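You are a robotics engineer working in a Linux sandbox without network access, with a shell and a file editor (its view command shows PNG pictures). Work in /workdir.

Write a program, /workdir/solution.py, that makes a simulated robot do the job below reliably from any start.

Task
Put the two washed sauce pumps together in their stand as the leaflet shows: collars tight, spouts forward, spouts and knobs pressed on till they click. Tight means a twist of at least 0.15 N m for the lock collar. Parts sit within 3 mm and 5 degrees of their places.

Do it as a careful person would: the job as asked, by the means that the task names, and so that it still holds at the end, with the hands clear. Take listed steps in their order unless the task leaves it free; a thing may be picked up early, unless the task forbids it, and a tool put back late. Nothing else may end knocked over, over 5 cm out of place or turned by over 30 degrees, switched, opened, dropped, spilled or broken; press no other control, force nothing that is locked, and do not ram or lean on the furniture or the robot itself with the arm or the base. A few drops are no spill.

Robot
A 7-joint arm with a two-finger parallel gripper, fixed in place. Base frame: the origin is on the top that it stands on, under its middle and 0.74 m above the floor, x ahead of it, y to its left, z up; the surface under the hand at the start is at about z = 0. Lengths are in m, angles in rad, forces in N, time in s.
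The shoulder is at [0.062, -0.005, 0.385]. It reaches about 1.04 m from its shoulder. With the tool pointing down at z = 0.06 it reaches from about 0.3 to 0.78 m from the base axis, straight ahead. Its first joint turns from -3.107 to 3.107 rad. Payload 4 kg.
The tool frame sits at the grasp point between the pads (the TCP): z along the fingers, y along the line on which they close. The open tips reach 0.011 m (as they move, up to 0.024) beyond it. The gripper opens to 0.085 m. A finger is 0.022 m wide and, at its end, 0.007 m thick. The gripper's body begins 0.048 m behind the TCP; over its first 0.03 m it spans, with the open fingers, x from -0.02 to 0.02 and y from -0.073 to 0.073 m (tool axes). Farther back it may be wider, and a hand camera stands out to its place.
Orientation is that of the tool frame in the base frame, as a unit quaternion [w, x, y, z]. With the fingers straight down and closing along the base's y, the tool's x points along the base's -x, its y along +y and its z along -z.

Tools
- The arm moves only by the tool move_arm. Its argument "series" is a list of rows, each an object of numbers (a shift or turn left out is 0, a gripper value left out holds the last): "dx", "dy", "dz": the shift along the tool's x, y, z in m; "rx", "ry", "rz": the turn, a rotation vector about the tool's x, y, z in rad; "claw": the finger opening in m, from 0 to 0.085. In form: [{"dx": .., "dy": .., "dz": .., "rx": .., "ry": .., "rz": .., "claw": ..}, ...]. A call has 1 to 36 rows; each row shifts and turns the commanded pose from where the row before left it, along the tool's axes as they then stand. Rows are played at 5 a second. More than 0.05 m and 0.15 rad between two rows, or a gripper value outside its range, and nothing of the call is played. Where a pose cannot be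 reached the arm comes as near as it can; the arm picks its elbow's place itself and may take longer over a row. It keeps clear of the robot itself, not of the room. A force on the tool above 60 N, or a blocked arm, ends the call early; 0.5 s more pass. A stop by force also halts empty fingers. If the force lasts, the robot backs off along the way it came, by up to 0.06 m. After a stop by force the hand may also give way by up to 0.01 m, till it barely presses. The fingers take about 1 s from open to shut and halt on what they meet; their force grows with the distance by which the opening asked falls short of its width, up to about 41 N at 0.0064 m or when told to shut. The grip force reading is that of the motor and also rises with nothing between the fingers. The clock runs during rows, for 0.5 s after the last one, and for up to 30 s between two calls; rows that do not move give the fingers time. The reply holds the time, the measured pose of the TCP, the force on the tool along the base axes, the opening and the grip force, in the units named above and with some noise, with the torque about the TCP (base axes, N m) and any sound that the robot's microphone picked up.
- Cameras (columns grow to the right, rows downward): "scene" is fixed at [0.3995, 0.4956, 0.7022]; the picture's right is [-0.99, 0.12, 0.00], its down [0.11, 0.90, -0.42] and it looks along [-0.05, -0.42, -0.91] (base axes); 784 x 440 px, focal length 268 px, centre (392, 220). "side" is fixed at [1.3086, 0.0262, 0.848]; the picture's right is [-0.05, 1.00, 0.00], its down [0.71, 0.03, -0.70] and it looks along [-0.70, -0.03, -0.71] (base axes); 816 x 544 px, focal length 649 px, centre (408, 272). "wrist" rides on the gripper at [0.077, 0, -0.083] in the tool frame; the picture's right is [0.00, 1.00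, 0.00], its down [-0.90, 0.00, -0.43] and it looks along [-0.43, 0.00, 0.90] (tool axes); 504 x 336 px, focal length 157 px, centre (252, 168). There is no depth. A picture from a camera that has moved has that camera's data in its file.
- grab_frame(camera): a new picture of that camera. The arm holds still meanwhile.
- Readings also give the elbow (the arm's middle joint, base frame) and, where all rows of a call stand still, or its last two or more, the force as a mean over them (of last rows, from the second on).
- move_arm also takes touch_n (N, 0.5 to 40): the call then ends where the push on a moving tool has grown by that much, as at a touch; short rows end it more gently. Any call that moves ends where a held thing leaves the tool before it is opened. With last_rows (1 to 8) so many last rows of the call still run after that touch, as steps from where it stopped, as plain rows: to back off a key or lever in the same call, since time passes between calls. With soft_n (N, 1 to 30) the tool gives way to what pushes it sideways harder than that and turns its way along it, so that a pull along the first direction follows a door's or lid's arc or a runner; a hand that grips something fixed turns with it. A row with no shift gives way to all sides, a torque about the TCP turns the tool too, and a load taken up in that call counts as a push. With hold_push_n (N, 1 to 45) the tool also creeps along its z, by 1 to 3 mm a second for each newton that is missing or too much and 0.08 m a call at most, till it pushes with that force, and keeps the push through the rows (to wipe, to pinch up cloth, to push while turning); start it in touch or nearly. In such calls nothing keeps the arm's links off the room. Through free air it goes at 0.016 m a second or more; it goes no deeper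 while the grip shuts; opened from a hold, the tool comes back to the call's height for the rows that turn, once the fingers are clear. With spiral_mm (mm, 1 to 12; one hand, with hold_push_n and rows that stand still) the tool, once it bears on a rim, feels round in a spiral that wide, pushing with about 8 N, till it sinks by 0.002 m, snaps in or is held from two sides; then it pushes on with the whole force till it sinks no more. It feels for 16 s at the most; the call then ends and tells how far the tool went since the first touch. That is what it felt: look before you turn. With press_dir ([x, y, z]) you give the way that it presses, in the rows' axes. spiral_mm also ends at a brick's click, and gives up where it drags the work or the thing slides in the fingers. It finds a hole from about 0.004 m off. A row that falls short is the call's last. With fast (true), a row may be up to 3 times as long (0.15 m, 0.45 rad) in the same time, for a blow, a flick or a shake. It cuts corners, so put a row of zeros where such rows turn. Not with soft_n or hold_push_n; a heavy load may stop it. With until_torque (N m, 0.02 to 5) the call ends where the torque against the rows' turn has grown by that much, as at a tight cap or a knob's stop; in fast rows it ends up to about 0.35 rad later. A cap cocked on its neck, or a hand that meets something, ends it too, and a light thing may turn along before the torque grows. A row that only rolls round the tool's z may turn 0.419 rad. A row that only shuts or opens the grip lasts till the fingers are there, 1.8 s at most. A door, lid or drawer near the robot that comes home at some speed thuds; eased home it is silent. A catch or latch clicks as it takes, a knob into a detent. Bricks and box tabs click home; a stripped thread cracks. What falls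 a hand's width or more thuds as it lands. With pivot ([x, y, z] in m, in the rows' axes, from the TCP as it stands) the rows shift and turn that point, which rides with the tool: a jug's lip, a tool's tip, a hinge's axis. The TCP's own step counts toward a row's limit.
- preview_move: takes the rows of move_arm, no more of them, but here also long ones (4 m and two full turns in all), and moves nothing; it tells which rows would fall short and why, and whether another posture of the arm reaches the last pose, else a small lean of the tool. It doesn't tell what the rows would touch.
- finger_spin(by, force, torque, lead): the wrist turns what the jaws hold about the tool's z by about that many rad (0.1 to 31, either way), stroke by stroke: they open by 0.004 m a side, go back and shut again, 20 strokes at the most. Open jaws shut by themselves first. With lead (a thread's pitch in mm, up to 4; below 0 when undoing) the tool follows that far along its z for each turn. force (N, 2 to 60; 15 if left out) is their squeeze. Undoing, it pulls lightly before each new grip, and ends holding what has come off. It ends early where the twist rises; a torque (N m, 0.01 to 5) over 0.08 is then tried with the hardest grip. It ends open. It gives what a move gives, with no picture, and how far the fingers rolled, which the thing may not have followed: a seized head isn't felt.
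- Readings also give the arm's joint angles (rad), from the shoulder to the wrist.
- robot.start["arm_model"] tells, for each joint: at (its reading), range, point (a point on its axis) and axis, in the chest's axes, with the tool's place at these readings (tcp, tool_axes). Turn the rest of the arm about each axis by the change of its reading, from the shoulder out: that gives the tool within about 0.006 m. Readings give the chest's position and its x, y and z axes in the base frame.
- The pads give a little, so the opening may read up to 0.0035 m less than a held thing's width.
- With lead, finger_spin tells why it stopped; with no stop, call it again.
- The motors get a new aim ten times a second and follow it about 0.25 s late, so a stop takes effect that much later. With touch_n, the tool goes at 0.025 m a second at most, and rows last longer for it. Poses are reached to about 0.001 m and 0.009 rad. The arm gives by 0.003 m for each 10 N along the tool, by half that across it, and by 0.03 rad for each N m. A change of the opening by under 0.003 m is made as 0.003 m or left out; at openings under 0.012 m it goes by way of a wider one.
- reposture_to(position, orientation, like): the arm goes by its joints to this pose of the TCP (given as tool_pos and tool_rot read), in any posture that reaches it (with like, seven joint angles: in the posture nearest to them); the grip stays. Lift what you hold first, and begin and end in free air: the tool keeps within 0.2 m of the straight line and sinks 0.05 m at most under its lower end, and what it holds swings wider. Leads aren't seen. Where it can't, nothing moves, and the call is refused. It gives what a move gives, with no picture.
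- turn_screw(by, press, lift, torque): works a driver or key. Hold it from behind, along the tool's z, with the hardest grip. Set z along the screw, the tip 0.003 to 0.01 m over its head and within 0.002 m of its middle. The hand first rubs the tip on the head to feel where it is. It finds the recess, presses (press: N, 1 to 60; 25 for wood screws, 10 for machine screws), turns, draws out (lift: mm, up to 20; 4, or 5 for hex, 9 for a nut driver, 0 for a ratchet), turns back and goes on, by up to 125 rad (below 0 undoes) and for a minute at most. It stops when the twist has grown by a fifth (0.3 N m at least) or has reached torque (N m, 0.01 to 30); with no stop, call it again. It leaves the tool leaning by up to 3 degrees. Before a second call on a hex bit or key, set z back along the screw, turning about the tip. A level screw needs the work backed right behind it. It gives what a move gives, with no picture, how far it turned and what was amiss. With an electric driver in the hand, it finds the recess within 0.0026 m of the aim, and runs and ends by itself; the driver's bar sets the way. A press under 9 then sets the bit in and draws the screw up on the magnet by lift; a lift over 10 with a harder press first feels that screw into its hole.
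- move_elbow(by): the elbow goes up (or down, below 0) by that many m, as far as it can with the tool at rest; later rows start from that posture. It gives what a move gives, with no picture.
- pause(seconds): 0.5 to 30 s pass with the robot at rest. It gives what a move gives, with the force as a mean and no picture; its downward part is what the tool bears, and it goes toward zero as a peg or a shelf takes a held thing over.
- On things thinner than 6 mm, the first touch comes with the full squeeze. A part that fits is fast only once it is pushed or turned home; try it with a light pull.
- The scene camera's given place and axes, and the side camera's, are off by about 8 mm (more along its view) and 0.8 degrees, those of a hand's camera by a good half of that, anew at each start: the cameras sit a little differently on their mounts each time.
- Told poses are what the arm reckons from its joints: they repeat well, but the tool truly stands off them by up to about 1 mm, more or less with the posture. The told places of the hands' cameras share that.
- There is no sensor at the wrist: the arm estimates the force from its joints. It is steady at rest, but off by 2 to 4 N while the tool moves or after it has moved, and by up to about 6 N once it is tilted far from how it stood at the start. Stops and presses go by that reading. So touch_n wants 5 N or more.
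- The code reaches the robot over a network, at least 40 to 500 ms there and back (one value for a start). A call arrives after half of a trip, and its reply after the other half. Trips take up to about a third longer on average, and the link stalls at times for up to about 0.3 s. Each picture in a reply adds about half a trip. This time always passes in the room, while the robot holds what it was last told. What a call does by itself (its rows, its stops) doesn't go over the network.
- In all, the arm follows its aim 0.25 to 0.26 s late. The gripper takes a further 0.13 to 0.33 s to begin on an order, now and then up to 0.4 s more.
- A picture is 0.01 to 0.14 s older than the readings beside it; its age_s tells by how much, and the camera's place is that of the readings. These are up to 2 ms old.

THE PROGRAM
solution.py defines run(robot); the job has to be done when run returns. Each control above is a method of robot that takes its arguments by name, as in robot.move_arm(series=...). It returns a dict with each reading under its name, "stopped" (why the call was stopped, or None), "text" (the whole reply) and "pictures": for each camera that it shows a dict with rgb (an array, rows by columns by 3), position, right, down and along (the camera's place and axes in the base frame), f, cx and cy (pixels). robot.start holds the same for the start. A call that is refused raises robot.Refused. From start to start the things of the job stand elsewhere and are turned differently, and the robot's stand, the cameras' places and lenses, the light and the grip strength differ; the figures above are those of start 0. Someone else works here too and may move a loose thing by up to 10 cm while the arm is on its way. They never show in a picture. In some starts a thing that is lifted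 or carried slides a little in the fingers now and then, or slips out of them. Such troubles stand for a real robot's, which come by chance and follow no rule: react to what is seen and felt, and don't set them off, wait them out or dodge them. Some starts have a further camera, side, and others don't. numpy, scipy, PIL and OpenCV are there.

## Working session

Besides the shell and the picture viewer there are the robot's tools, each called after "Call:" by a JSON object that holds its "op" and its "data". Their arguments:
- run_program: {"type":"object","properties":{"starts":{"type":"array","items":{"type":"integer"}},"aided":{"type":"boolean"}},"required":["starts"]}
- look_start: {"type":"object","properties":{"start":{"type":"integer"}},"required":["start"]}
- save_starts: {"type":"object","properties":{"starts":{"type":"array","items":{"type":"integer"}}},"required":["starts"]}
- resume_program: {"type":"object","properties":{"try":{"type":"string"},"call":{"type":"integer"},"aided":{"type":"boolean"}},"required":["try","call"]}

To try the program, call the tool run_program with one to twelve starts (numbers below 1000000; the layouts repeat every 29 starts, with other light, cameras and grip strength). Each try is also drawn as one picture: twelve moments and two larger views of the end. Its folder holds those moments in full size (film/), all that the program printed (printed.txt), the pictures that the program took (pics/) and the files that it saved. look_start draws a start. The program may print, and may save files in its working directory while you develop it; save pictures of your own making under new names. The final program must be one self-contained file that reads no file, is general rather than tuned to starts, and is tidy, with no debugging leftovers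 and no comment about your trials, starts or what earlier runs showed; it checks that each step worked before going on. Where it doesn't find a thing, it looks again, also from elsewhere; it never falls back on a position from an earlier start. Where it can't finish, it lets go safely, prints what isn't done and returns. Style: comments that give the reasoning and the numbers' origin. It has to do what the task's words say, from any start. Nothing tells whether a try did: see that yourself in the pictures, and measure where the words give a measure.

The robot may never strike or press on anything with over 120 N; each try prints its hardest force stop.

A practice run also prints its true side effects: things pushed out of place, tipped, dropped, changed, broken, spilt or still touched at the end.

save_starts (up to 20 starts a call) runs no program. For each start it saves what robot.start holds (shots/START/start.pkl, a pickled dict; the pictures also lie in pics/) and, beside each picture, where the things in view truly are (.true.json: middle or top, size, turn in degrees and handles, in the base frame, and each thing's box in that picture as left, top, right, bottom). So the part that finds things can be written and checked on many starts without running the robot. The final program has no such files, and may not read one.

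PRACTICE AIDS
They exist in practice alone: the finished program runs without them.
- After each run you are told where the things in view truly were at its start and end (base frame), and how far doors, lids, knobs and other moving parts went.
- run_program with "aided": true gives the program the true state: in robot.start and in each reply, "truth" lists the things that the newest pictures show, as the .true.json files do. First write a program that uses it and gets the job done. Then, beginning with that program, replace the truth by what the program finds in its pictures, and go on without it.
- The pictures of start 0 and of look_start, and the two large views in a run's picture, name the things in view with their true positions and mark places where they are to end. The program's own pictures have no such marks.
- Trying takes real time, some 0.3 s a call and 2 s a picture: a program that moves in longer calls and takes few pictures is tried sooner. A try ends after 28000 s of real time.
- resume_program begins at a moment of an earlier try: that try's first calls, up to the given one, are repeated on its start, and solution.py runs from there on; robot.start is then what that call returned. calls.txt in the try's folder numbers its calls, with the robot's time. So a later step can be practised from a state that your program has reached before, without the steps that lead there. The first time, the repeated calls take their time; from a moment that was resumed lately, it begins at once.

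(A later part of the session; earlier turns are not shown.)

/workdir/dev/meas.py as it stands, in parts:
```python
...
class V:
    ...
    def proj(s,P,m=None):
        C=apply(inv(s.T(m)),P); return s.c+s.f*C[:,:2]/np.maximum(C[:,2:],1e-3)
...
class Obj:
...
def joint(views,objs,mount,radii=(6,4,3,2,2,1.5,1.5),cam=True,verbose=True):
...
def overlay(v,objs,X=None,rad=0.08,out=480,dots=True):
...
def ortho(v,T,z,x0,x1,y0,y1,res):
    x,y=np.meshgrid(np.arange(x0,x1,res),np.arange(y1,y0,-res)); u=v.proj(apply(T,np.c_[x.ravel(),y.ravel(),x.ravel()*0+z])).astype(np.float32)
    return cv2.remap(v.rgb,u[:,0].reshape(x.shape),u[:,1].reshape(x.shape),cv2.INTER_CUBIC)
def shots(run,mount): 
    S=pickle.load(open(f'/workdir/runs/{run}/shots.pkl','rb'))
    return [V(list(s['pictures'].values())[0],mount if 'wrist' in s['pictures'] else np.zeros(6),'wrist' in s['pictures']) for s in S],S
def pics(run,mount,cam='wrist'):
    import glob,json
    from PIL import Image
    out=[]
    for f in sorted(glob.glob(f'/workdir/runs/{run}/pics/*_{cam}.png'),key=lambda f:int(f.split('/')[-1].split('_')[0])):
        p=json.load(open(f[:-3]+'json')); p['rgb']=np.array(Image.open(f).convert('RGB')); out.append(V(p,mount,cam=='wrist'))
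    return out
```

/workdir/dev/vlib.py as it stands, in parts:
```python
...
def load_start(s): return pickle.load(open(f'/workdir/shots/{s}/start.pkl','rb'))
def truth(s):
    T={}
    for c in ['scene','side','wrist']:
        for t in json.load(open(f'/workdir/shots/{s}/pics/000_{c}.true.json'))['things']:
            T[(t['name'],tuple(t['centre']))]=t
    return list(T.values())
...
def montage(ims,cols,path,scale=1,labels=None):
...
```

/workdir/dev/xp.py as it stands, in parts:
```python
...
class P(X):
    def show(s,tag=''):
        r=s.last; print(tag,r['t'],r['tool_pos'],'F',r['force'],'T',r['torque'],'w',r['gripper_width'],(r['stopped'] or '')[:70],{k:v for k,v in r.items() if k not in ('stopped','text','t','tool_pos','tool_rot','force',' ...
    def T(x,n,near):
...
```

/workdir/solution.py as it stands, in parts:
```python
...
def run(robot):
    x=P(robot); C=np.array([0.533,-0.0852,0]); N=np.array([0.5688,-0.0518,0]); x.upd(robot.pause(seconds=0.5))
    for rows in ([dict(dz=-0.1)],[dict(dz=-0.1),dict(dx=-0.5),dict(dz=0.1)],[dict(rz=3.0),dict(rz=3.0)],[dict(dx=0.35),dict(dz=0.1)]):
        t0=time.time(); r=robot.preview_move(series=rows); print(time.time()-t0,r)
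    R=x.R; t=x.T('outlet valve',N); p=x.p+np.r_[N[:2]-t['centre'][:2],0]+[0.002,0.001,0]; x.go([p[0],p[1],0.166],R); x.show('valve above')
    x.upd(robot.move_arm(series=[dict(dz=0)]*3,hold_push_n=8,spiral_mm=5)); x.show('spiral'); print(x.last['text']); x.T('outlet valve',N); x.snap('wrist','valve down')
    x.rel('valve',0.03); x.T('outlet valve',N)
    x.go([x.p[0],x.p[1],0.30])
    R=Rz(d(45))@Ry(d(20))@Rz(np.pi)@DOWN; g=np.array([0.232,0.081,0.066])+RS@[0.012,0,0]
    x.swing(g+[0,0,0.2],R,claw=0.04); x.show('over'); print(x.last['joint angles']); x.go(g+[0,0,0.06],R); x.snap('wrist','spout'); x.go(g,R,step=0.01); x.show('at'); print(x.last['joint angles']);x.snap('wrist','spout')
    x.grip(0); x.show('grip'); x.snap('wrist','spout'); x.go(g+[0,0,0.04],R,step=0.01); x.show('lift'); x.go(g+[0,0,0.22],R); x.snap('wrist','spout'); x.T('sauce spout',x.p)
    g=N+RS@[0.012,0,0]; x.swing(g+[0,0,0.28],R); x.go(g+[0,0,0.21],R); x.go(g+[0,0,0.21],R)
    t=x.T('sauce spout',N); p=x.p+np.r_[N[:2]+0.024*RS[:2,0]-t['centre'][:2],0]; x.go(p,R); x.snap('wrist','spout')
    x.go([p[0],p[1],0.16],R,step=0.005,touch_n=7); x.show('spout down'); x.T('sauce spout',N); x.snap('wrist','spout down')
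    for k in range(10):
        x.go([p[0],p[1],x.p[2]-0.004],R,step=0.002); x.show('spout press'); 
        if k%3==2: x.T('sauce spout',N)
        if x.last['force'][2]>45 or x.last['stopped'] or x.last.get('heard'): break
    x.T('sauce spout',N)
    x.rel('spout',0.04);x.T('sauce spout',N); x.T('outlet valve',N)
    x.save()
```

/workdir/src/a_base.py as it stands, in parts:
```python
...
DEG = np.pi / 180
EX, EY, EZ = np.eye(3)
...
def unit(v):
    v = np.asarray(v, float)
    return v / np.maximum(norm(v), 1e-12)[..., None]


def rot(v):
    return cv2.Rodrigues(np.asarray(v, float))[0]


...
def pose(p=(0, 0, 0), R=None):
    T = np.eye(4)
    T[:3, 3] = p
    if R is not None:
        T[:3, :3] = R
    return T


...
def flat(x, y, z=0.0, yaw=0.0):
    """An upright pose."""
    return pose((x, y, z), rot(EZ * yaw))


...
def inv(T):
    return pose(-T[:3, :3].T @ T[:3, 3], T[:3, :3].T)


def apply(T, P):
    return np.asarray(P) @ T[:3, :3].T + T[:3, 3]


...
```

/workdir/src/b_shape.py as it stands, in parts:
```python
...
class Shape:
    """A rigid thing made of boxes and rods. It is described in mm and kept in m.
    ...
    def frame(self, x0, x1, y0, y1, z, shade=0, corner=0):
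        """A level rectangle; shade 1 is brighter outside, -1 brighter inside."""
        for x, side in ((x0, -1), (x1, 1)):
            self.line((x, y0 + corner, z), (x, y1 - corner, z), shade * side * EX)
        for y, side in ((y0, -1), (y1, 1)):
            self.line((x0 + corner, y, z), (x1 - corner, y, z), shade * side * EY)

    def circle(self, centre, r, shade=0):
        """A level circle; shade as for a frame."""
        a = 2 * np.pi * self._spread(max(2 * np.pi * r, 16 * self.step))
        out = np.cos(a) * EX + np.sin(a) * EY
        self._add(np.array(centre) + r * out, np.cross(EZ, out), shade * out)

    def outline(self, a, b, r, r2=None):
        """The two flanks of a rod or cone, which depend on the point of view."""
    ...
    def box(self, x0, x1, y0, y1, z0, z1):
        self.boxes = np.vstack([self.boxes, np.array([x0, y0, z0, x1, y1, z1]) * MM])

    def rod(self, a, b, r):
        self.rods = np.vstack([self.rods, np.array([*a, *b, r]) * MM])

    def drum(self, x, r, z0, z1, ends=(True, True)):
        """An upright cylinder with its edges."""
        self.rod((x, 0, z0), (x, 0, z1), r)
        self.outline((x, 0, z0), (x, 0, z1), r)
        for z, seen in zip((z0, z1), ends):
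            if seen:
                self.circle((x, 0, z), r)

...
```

View /tmp/m2.jpg

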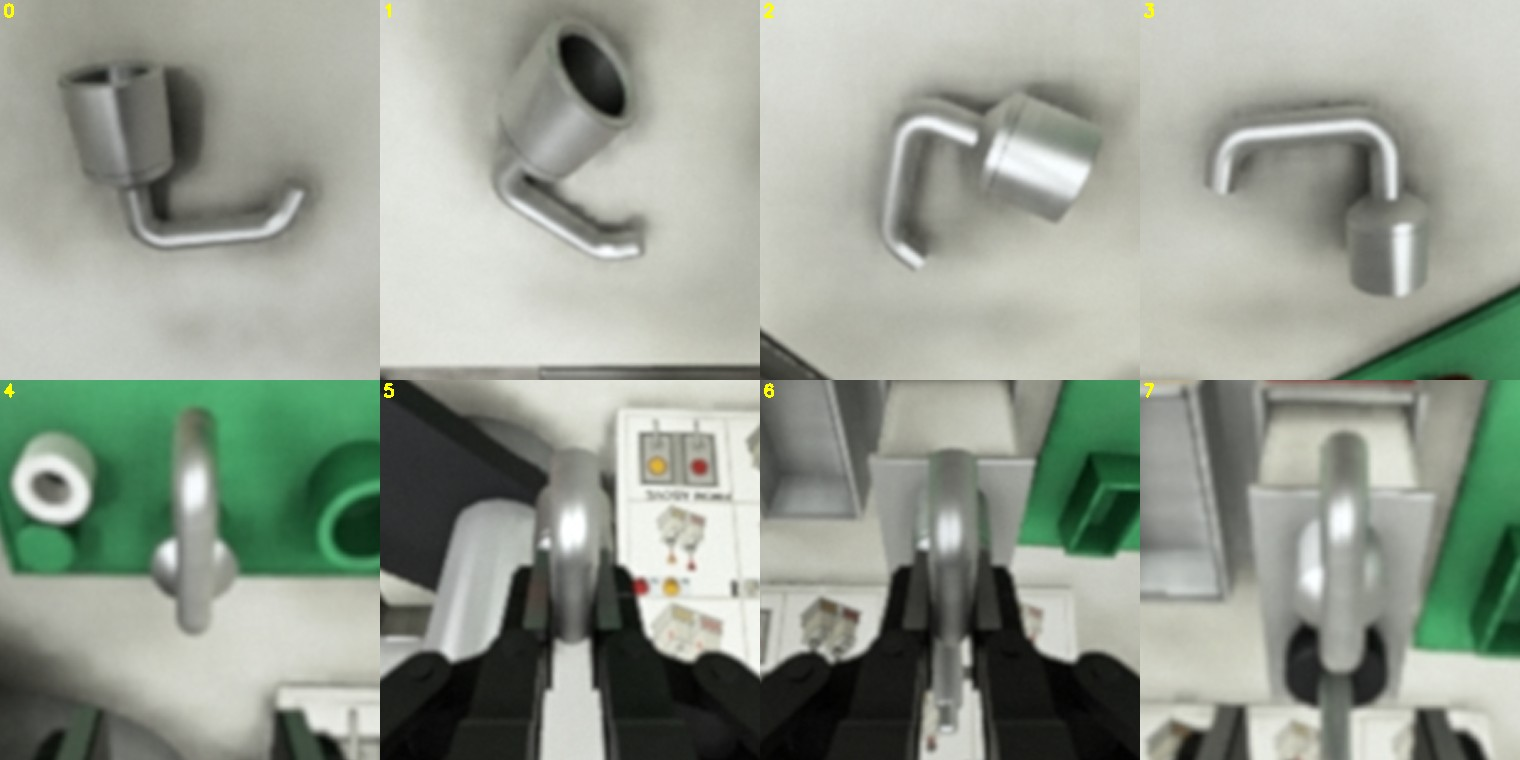

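```bash
cd /workdir; cat > /tmp/a.py <<'E'
exec(open('/workdir/dev/meas.py').read())
im=np.full((620,1000,3),255,np.uint8)
col={'sauce jar':(200,160,60),'pump cover':(90,90,90),'valve ball':(0,0,255),'portion ring':(0,200,200),'outlet valve':(255,120,0),'sauce spout':(200,0,200),'lock collar':(0,0,0),'pump plunger':(0,160,0),'ketchup knob':(255,0,0),'mustard knob':(220,220,0)}
px=lambda p:(int(500+p[1]*700),int(400+p[0]*700))
W={}
for s in range(29):
    t=truth(s); P=[np.array(x['centre'][:2]) for x in t if x['name']=='pump plunger']; K=[np.array(x['centre'][:2]) for x in t if x['name']=='lock collar']
    yaw=[x['yaw'] for x in t if x['name']=='pump plunger']
    if len(P)<2: print(s,'no plungers'); continue
    a=(yaw[0]+90)*DEG; R=rot(EZ*a); m=np.r_[(P[0]+P[1])/2,0]
    S=pose(m-R@[-0.097,0.1965,0],R); W[s]=S; b=inv(S)[:3,3]
    print(s,'S',np.round(S[:2,3],3),'fw',yaw[0]+90,'base',np.round(b[:2],3),end=' | ' if s%2==0 else '\n')
    cv2.circle(im,px(b),8,(0,0,0),1)
    for x in t:
        if x['name'] in col: cv2.circle(im,px(apply(inv(S),x['centre'])),4,col[x['name']],-1)
cv2.rectangle(im,px((-0.062,-0.086)),px((0.062,0.086)),(0,0,0),1)
for k in range(-7,8): cv2.putText(im,'%.1f'%(k/10),px((0.3,k/10-0.015)),0,0.4,(0,0,0),1)
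for k in range(-5,3): cv2.putText(im,'%.1f'%(k/10),px((k/10,-0.7)),0,0.4,(0,0,0),1)
pickle.dump(W,open('/workdir/dev/W.pkl','wb'))
montage([im],1,'/tmp/m2.jpg',1)
E
python3 /tmp/a.py
```

```text
0 S [0.493 0.016] fw -45.0 base [-0.337 -0.36 ] | 1 S [ 0.55  -0.002] fw 45.0 base [-0.387  0.39 ]
2 S [ 0.387 -0.39 ] fw 0.0 base [-0.387  0.39 ] | 3 S [ 0.55  -0.002] fw 45.0 base [-0.387  0.39 ]
4 S [ 0.514 -0.037] fw 45.0 base [-0.337  0.39 ] | 5 S [ 0.585 -0.037] fw 45.0 base [-0.387  0.44 ]
6 S [ 0.568 -0.001] fw 49.0 base [-0.372  0.429] | 7 S [ 0.55  -0.002] fw 45.0 base [-0.387  0.39 ]
8 S [ 0.493 -0.055] fw -45.0 base [-0.387 -0.31 ] | 9 S [ 0.62  -0.002] fw 45.0 base [-0.437  0.44 ]
10 S [ 0.55  -0.002] fw 45.0 base [-0.387  0.39 ] | 11 S [ 0.55  -0.002] fw 45.0 base [-0.387  0.39 ]
12 S [ 0.585 -0.037] fw 45.0 base [-0.387  0.44 ] | 13 S [ 0.53 -0.06] fw 46.0 base [-0.325  0.423]
14 S [ 0.337 -0.34 ] fw 0.0 base [-0.337  0.34 ] | 15 S [ 0.55  -0.002] fw 45.0 base [-0.387  0.39 ]
16 S [ 0.55  -0.002] fw 45.0 base [-0.387  0.39 ] | 17 S [ 0.55  -0.002] fw 45.0 base [-0.387  0.39 ]
18 S [ 0.585 -0.037] fw 45.0 base [-0.387  0.44 ] | 19 S [ 0.55  -0.002] fw 45.0 base [-0.387  0.39 ]
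20 S [0.514 0.034] fw 45.0 base [-0.387  0.34 ] | 21 S [ 0.474 -0.01 ] fw 45.0 base [-0.328  0.342]
22 S [0.514 0.033] fw 45.0 base [-0.387  0.34 ] | 23 S [ 0.31  -0.387] fw 270.0 base [-0.387 -0.31 ]
24 S [ 0.55  -0.002] fw 45.0 base [-0.387  0.39 ] | 25 S [0.55  0.069] fw 45.0 base [-0.437  0.34 ]
26 S [ 0.55  -0.002] fw 45.0 base [-0.387  0.39 ] | 27 S [ 0.55  -0.002] fw 45.0 base [-0.387  0.39 ]
28 S [ 0.514 -0.037] fw 45.0 base [-0.337  0.39 ] | 
```

View /tmp/m2.jpg

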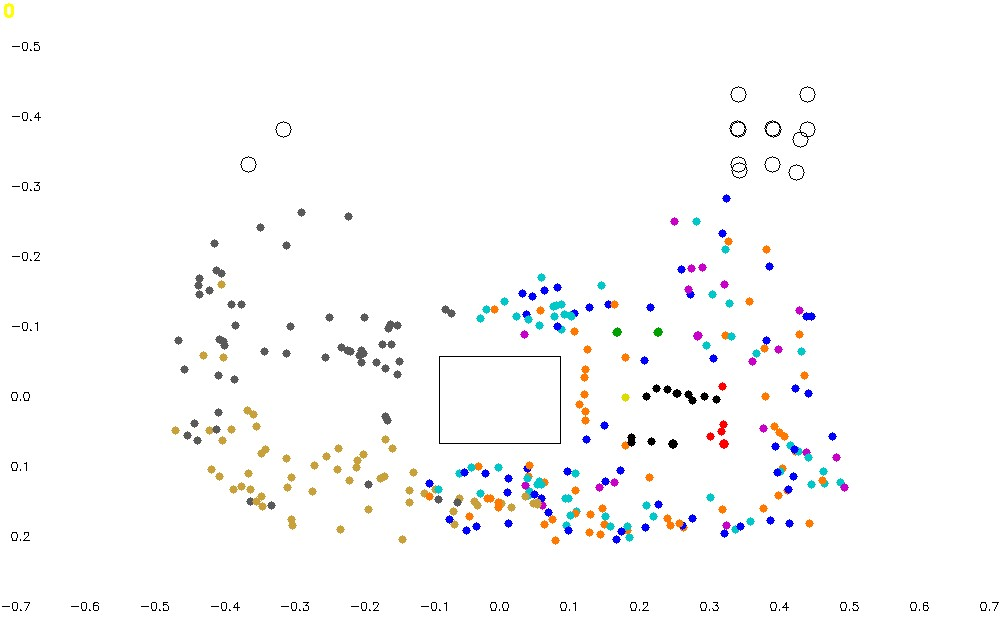

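```bash
cd /workdir
cat >> dev/meas.py <<'E'
def croppx(v,X,rad,out,p):
    u=v.proj(np.array([X]))[0]; h=rad*v.f/max(apply(inv(v.T()),X)[2],0.02); return u-h+np.array(p)*2*h/out
def tri(L):
    A=np.zeros((3,3)); b=np.zeros(3)
    for v,u in L:
        T=v.T(); d=unit(T[:3,:3]@np.r_[(u-v.c)/v.f,1]); M=np.eye(3)-np.outer(d,d); A+=M; b+=M@T[:3,3]
    return np.linalg.solve(A,b)
E
cat > /tmp/a.py <<'E'
exec(open('/workdir/dev/meas.py').read())
mount=np.load('/tmp/mount4b.npy')
A,_=shots('005_start4',mount); X=[0.218,0.325,0.012]; V4=A[21:25]
f=lambda ps: tri([(v,croppx(v,X,0.065,380,p)) for v,p in zip(V4,ps)])
m=f([(114,73),(212,76),(323,172),(248,280)]); b=f([(140,238),(128,185),(145,112),(248,120)]); t=f([(298,187),(262,245),(161,268),(80,192)])
z=unit(b-m); x=unit((t-m)-z*np.dot(t-m,z)); T=pose(m,np.c_[x,np.cross(z,x),z]); print(apply(inv(T),[b,t]))
def spout(r=15,h=27,h2=33,rt=5.5,z1=49,x2=3,z2=56,x3=10,z3=58.5,x4=47,z4=58.5,x5=54,z5=55,x6=59,z6=46,ri=11.5):
    s=Shape(2.0); s.drum(0,r,0,h); s.circle((0,0,0),ri); s.outline((0,0,h),(0,0,h2),r,rt+1)
    P=[(0,0,h2),(0,0,z1),(x2,0,z2),(x3,0,z3),(x4,0,z4),(x5,0,z5),(x6,0,z6)]
    for a,b in zip(P,P[1:]): s.outline(a,b,rt); s.rod(a,b,rt)
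    return s
par=dict(r=15,h=27,h2=33,rt=5.5,z1=49,x2=3,z2=56,x3=10,z3=58.5,x4=47,z4=58.5,x5=54,z5=55,x6=59,z6=46,ri=11.5)
o=Obj('spout',spout,par,T,range(6),fit=[])
joint(V4,[o],mount,radii=(4,3,3,2,2),cam=False)
o.fit=['r','h','h2','z2','z3','z4','z5','x6','ri']
joint(V4,[o],mount,radii=(3,2,2,1.5,1.5),cam=False)
print('down',-o.T[2,:3],o.T[2,3])
ims=[overlay(v,[o],X,0.06,380) for v in V4]
S=flat(0.5141,-0.0376,0,45*DEG)
ims2=[ortho(A[i],S,0.008,-0.18,0.18,0.11,0.39,0.00075) for i in (14,15,16,17)]
montage(ims+ims2,4,'/tmp/m2.jpg',1)
E
python3 /tmp/a.py
```

```text
[[5.55111512e-17 1.38777878e-17 5.57498535e-02]
 [5.67645026e-02 0.00000000e+00 4.02647699e-02]]
mount [-0.08 -2.69  0.77] [-0.13  0.23 -0.06]
spout [241.  291.6  20.9] yaw -172.8 tilt 109.3 {} res 0.52
mount [-0.08 -2.69  0.77] [-0.13  0.23 -0.06]
spout [240.9 291.8  20.8] yaw -178.4 tilt 108.6 {'r': 15.0, 'h': 26.62, 'h2': 32.92, 'z2': 53.29, 'z3': 58.5, 'z4': 58.5, 'z5': 56.37, 'x6': 62.28, 'ri': 11.56} res 0.39
down [ 0.06193764 -0.94581068  0.31875678] 0.020848296354675763
```

View /tmp/m2.jpg

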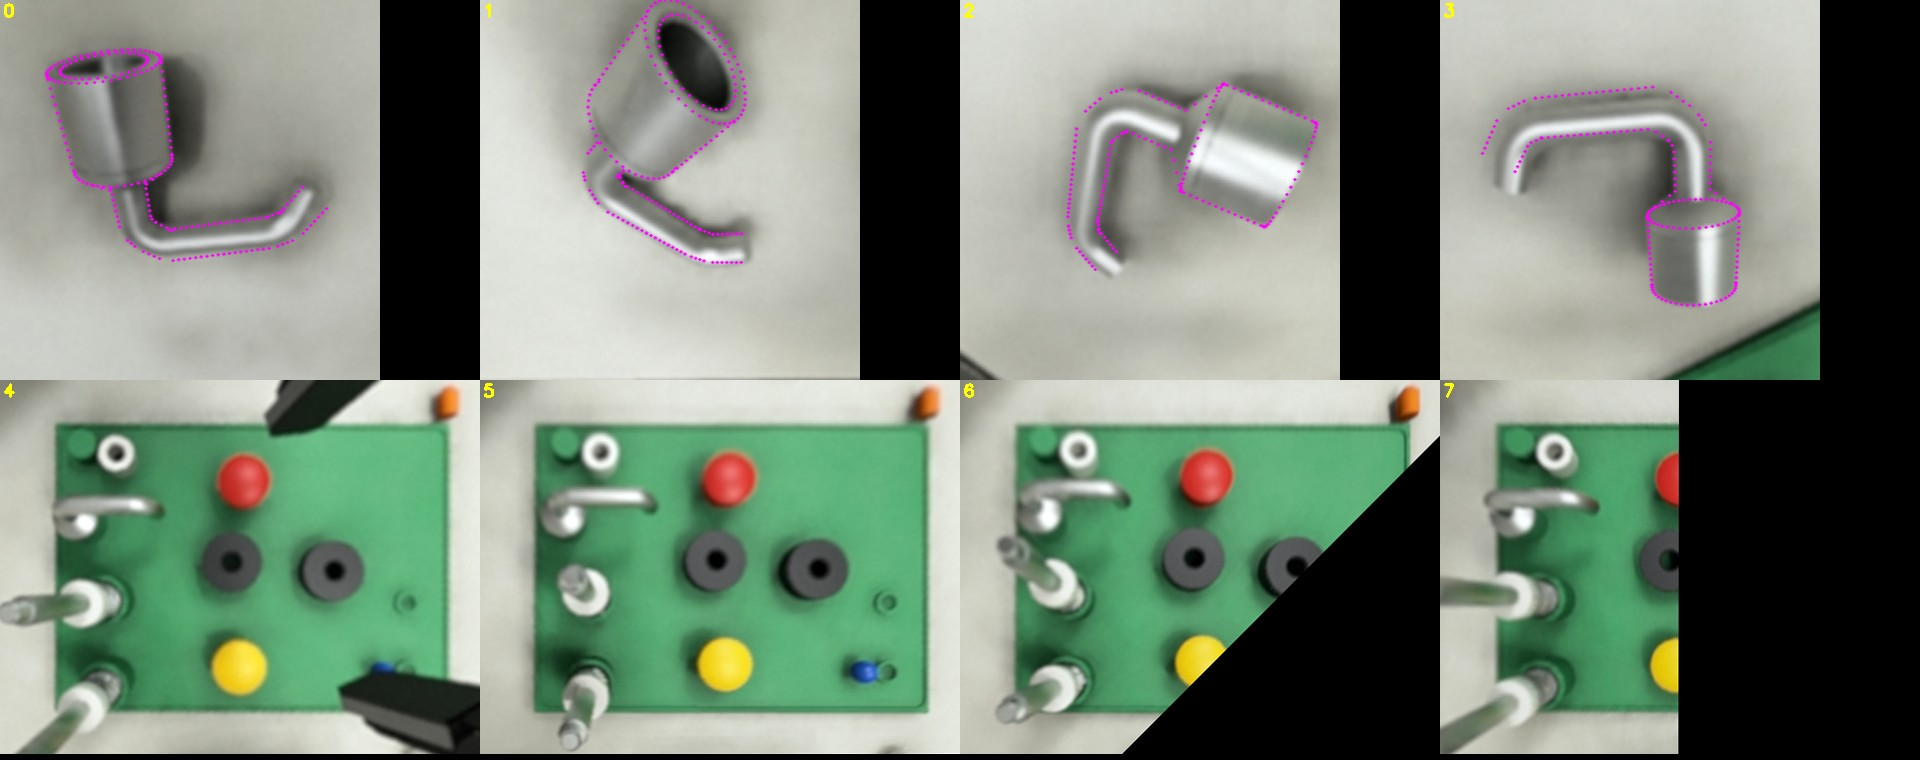

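```bash
cd /workdir; cat > /tmp/b.py <<'E'
exec(open('/tmp/a.py').read().split("par=dict")[0])
par=dict(r=15,h=26.6,h2=33,rt=5.4,z1=48,x2=3.2,z2=55.2,x3=10.3,z3=58.5,x4=46,z4=56,x5=54,z5=51.5,x6=57.5,z6=41,ri=11.5)
o=Obj('spout',spout,par,T,range(6),fit=[])
joint(V4,[o],mount,radii=(4,3,3,2,2),cam=False)
o.fit=['z2','z3','z4','z5','x6']
joint(V4,[o],mount,radii=(2,2,1.5,1.5),cam=False)
print('down',-o.T[2,:3],o.T[2,3])
ims=[overlay(v,[o],X,0.06,380) for v in V4]
S=flat(0.5141,-0.0376,0,45*DEG)
B=pics('015_start4',mount)
def grid(im,x0,y1,res,st=0.05):
    im=im.copy()
    for x in np.arange(np.ceil(x0/st)*st,x0+im.shape[1]*res,st):
        c=int((x-x0)/res); im[::4,c]=(255,0,255); cv2.putText(im,'%d'%round(x*1000),(c-12,im.shape[0]-4),0,0.35,(255,0,0),1)
    for y in np.arange(np.floor(y1/st)*st,y1-im.shape[0]*res+1e-6,-st):
        r=int((y1-y)/res); im[r,::4]=(255,0,255); cv2.putText(im,'%d'%round(y*1000),(0,r+4),0,0.35,(255,0,0),1)
    return im
ims2=[grid(ortho(v,S,z,-0.19,0.19,-0.40,-0.04,0.001),-0.19,-0.04,0.001) for v,z in ((B[2],0.008),(B[2],0.04),(B[0],0.04))]
ims2+=[grid(ortho(B[8],S,0.0,-0.62,0.14,0.0,0.72,0.002),-0.62,0.72,0.002,0.1)]
montage(ims+ims2,4,'/tmp/m2.jpg',1)
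montage([A[i].rgb for i in (4,5,6)],3,'/tmp/m3.jpg',1)
E
python3 /tmp/b.py
```

```text
[[5.55111512e-17 1.38777878e-17 5.57498535e-02]
 [5.67645026e-02 0.00000000e+00 4.02647699e-02]]
mount [-0.08 -2.69  0.77] [-0.13  0.23 -0.06]
spout [241.1 291.7  20.9] yaw -173.1 tilt 108.9 {} res 0.42
mount [-0.08 -2.69  0.77] [-0.13  0.23 -0.06]
spout [241.  291.8  20.9] yaw -174.2 tilt 108.6 {'z2': 53.88, 'z3': 57.36, 'z4': 55.76, 'z5': 51.6, 'x6': 57.85} res 0.35
down [-0.00606212 -0.94752877  0.319613  ] 0.020879695622738587
```

View /tmp/m2.jpg

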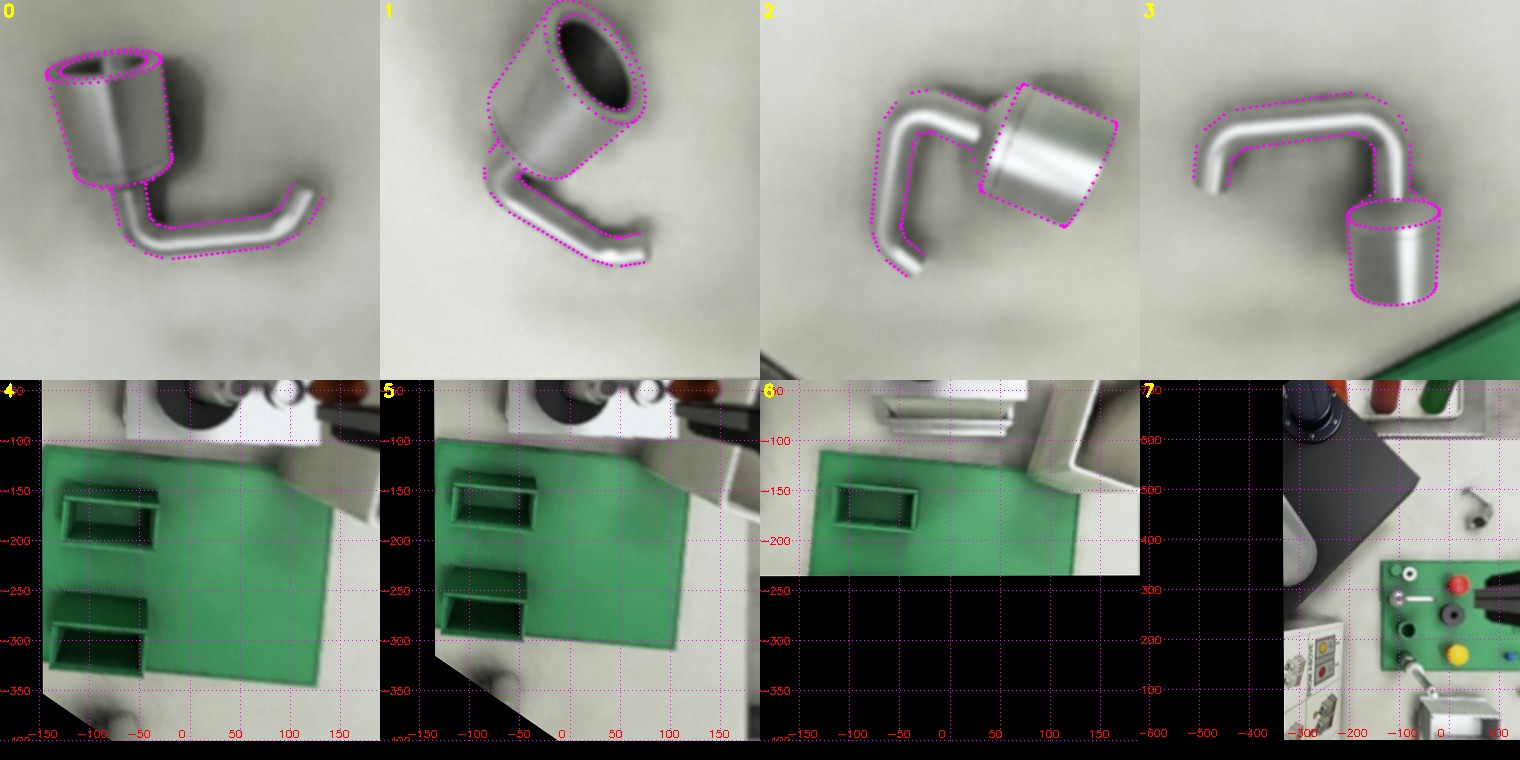

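View /tmp/m3.jpg

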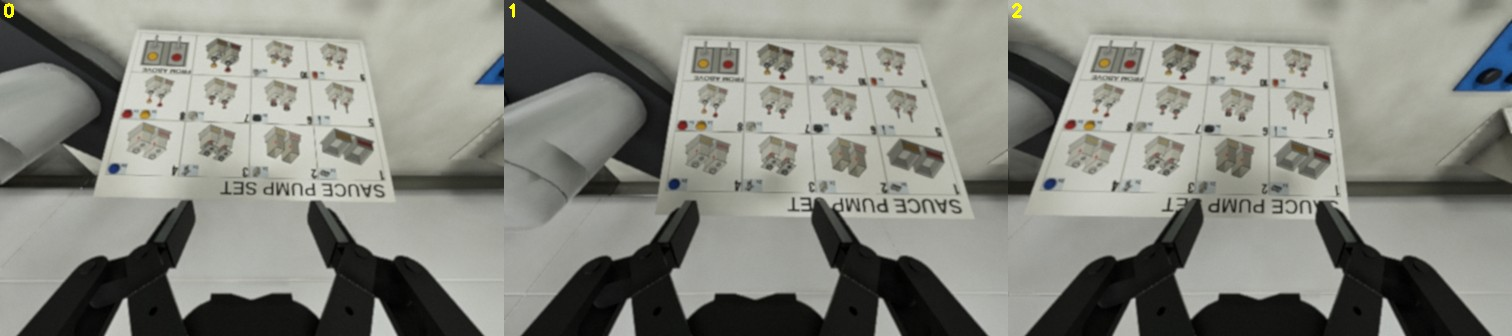

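```bash
cd /workdir; cat > /tmp/b.py <<'E'
exec(open('/workdir/dev/meas.py').read())
mount=np.load('/tmp/mount4b.npy')
A,_=shots('005_start4',mount); S=flat(0.5141,-0.0376,0,45*DEG); B=pics('015_start4',mount); C=pics('016_start4',mount)
for ps in ([(135,29),(180,35),(82,35)],[(365,40),(416,42),(321,44)],[(94,197),(151,214),(16,216)],[(396,202),(471,219),(342,217)]):
    print(np.round(apply(inv(S),tri([(A[4+k],np.array(p)) for k,p in enumerate(ps)]))*1000))
def mat(L=147,W=107,hx=-107,y1=-83.5,y2=-23.5,hr=17,hi=13.5,hz=35,px=-127,py=92.5,pr=10,pz=20,sx=115,s1=-77.5,s2=-25.5,sr=7):
    s=Shape(3); s.frame(-L,L,-W,W,8,1,5); s.box(-L,L,-W,W,0,8)
    s.circle((hx,y2,hz),hr); s.circle((hx,y2,hz),hi); s.outline((hx,y2,8),(hx,y2,hz),hr); s.rod((hx,y2,8),(hx,y2,hz),hr)
    s.circle((px,py,pz),pr); s.outline((px,py,8),(px,py,pz),pr); s.rod((px,py,8),(px,py,pz),pr)
    return s
par=dict(L=147.1,W=107.2,hx=-107,y2=-23.5,hr=17.5,hi=14,hz=36,px=-127,py=92.5,pr=10,pz=20)
VV=[B[i] for i in (5,6,7,8)]+[C[2],C[3]]
o=Obj('mat',mat,par,S@flat(0.009,0.2495),fit=list(par)); joint(VV,[o],mount,radii=(3,3,2,2,2,1.5,1.5),cam=False); print(apply(inv(S),o.T[:3,3]))
ims=[overlay(v,[o],apply(o.T,[-0.11,0.03,0.02]),0.1,380) for v in (B[5],B[7],C[2],C[3])]
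def grid(im,x0,y1,res,st=0.05):
    im=im.copy()
    for x in np.arange(np.ceil(x0/st)*st,x0+im.shape[1]*res-1e-6,st):
        c=int((x-x0)/res); im[::4,c]=(255,0,255); cv2.putText(im,'%d'%round(x*1000),(c-12,im.shape[0]-4),0,0.35,(255,0,0),1)
    for y in np.arange(np.floor(y1/st)*st,y1-im.shape[0]*res+1e-6,-st):
        r=int((y1-y)/res); im[r,::4]=(255,0,255); cv2.putText(im,'%d'%round(y*1000),(0,r+4),0,0.35,(255,0,0),1)
    return im
st=load_start(0)['pictures']; s4=load_start(4)['pictures']
ims+=[grid(ortho(v,np.eye(4),0.04,-0.38,0.38,-0.38,0.38,0.002),-0.38,0.38,0.002,0.1) for v in (B[8],B[5],V(st['scene'],np.zeros(6),False),V(s4['side'],np.zeros(6),False))]
montage(ims,4,'/tmp/m2.jpg',1)
print(load_start(0)['arm_model'])
E
python3 /tmp/b.py
```

```text
[-215.  237.    7.]
[-227. -183.    5.]
[-366.  242.  264.]
[-380. -179.  262.]
mount [-0.08 -2.69  0.77] [-0.13  0.23 -0.06]
mat [343.7 144.3   0. ] yaw 44.9 tilt 0.0 {'L': 148.3, 'W': 108.34, 'hx': -106.1, 'y2': -23.91, 'hr': 14.88, 'hi': 14.85, 'hz': 34.12, 'px': -123.48, 'py': 88.41, 'pr': 10.61, 'pz': 21.01} res 0.41
[0.00818086 0.24913198 0.        ]
{'at': [0.42272, 0.66113, 0.87965, 1.58022, -0.54175, 1.16029, -2.56755], 'range': [[-3.05433, 3.05433], [-2.19911, 2.19911], [-3.05433, 3.05433], [0.03491, 2.53073], [-3.05433, 3.05433], [-2.04204, 2.04204], [-3.05433, 3.05433]], 'point': [[0.06, 0.0, -0.1283], [0.0622, -0.0049, 0.0], [0.1826, 0.0423, 0.1661], [0.3023, 0.1006, 0.3291], [0.4646, 0.0019, 0.243], [0.5462, -0.0507, 0.2008], [0.5463, -0.0507, 0.0333]], 'axis': [[0.0, 0.0, 1.0], [-0.4102, 0.912, 0.0], [-0.5599, -0.2519, -0.7894], [0.2931, 0.8308, -0.473], [-0.7697, 0.4986, 0.3988], [0.5436, 0.8393, -0.0002], [-0.0002, 0.0004, 1.0]], 'slides': [False, False, False, False, False, False, False], 'tcp': [0.5463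, -0.0507, -0.1087], 'tool_axes': [[-1.0, 0.0007, -0.0002], [0.0007, 1.0, -0.0004], [0.0002, -0.0004, -1.0]]}
```

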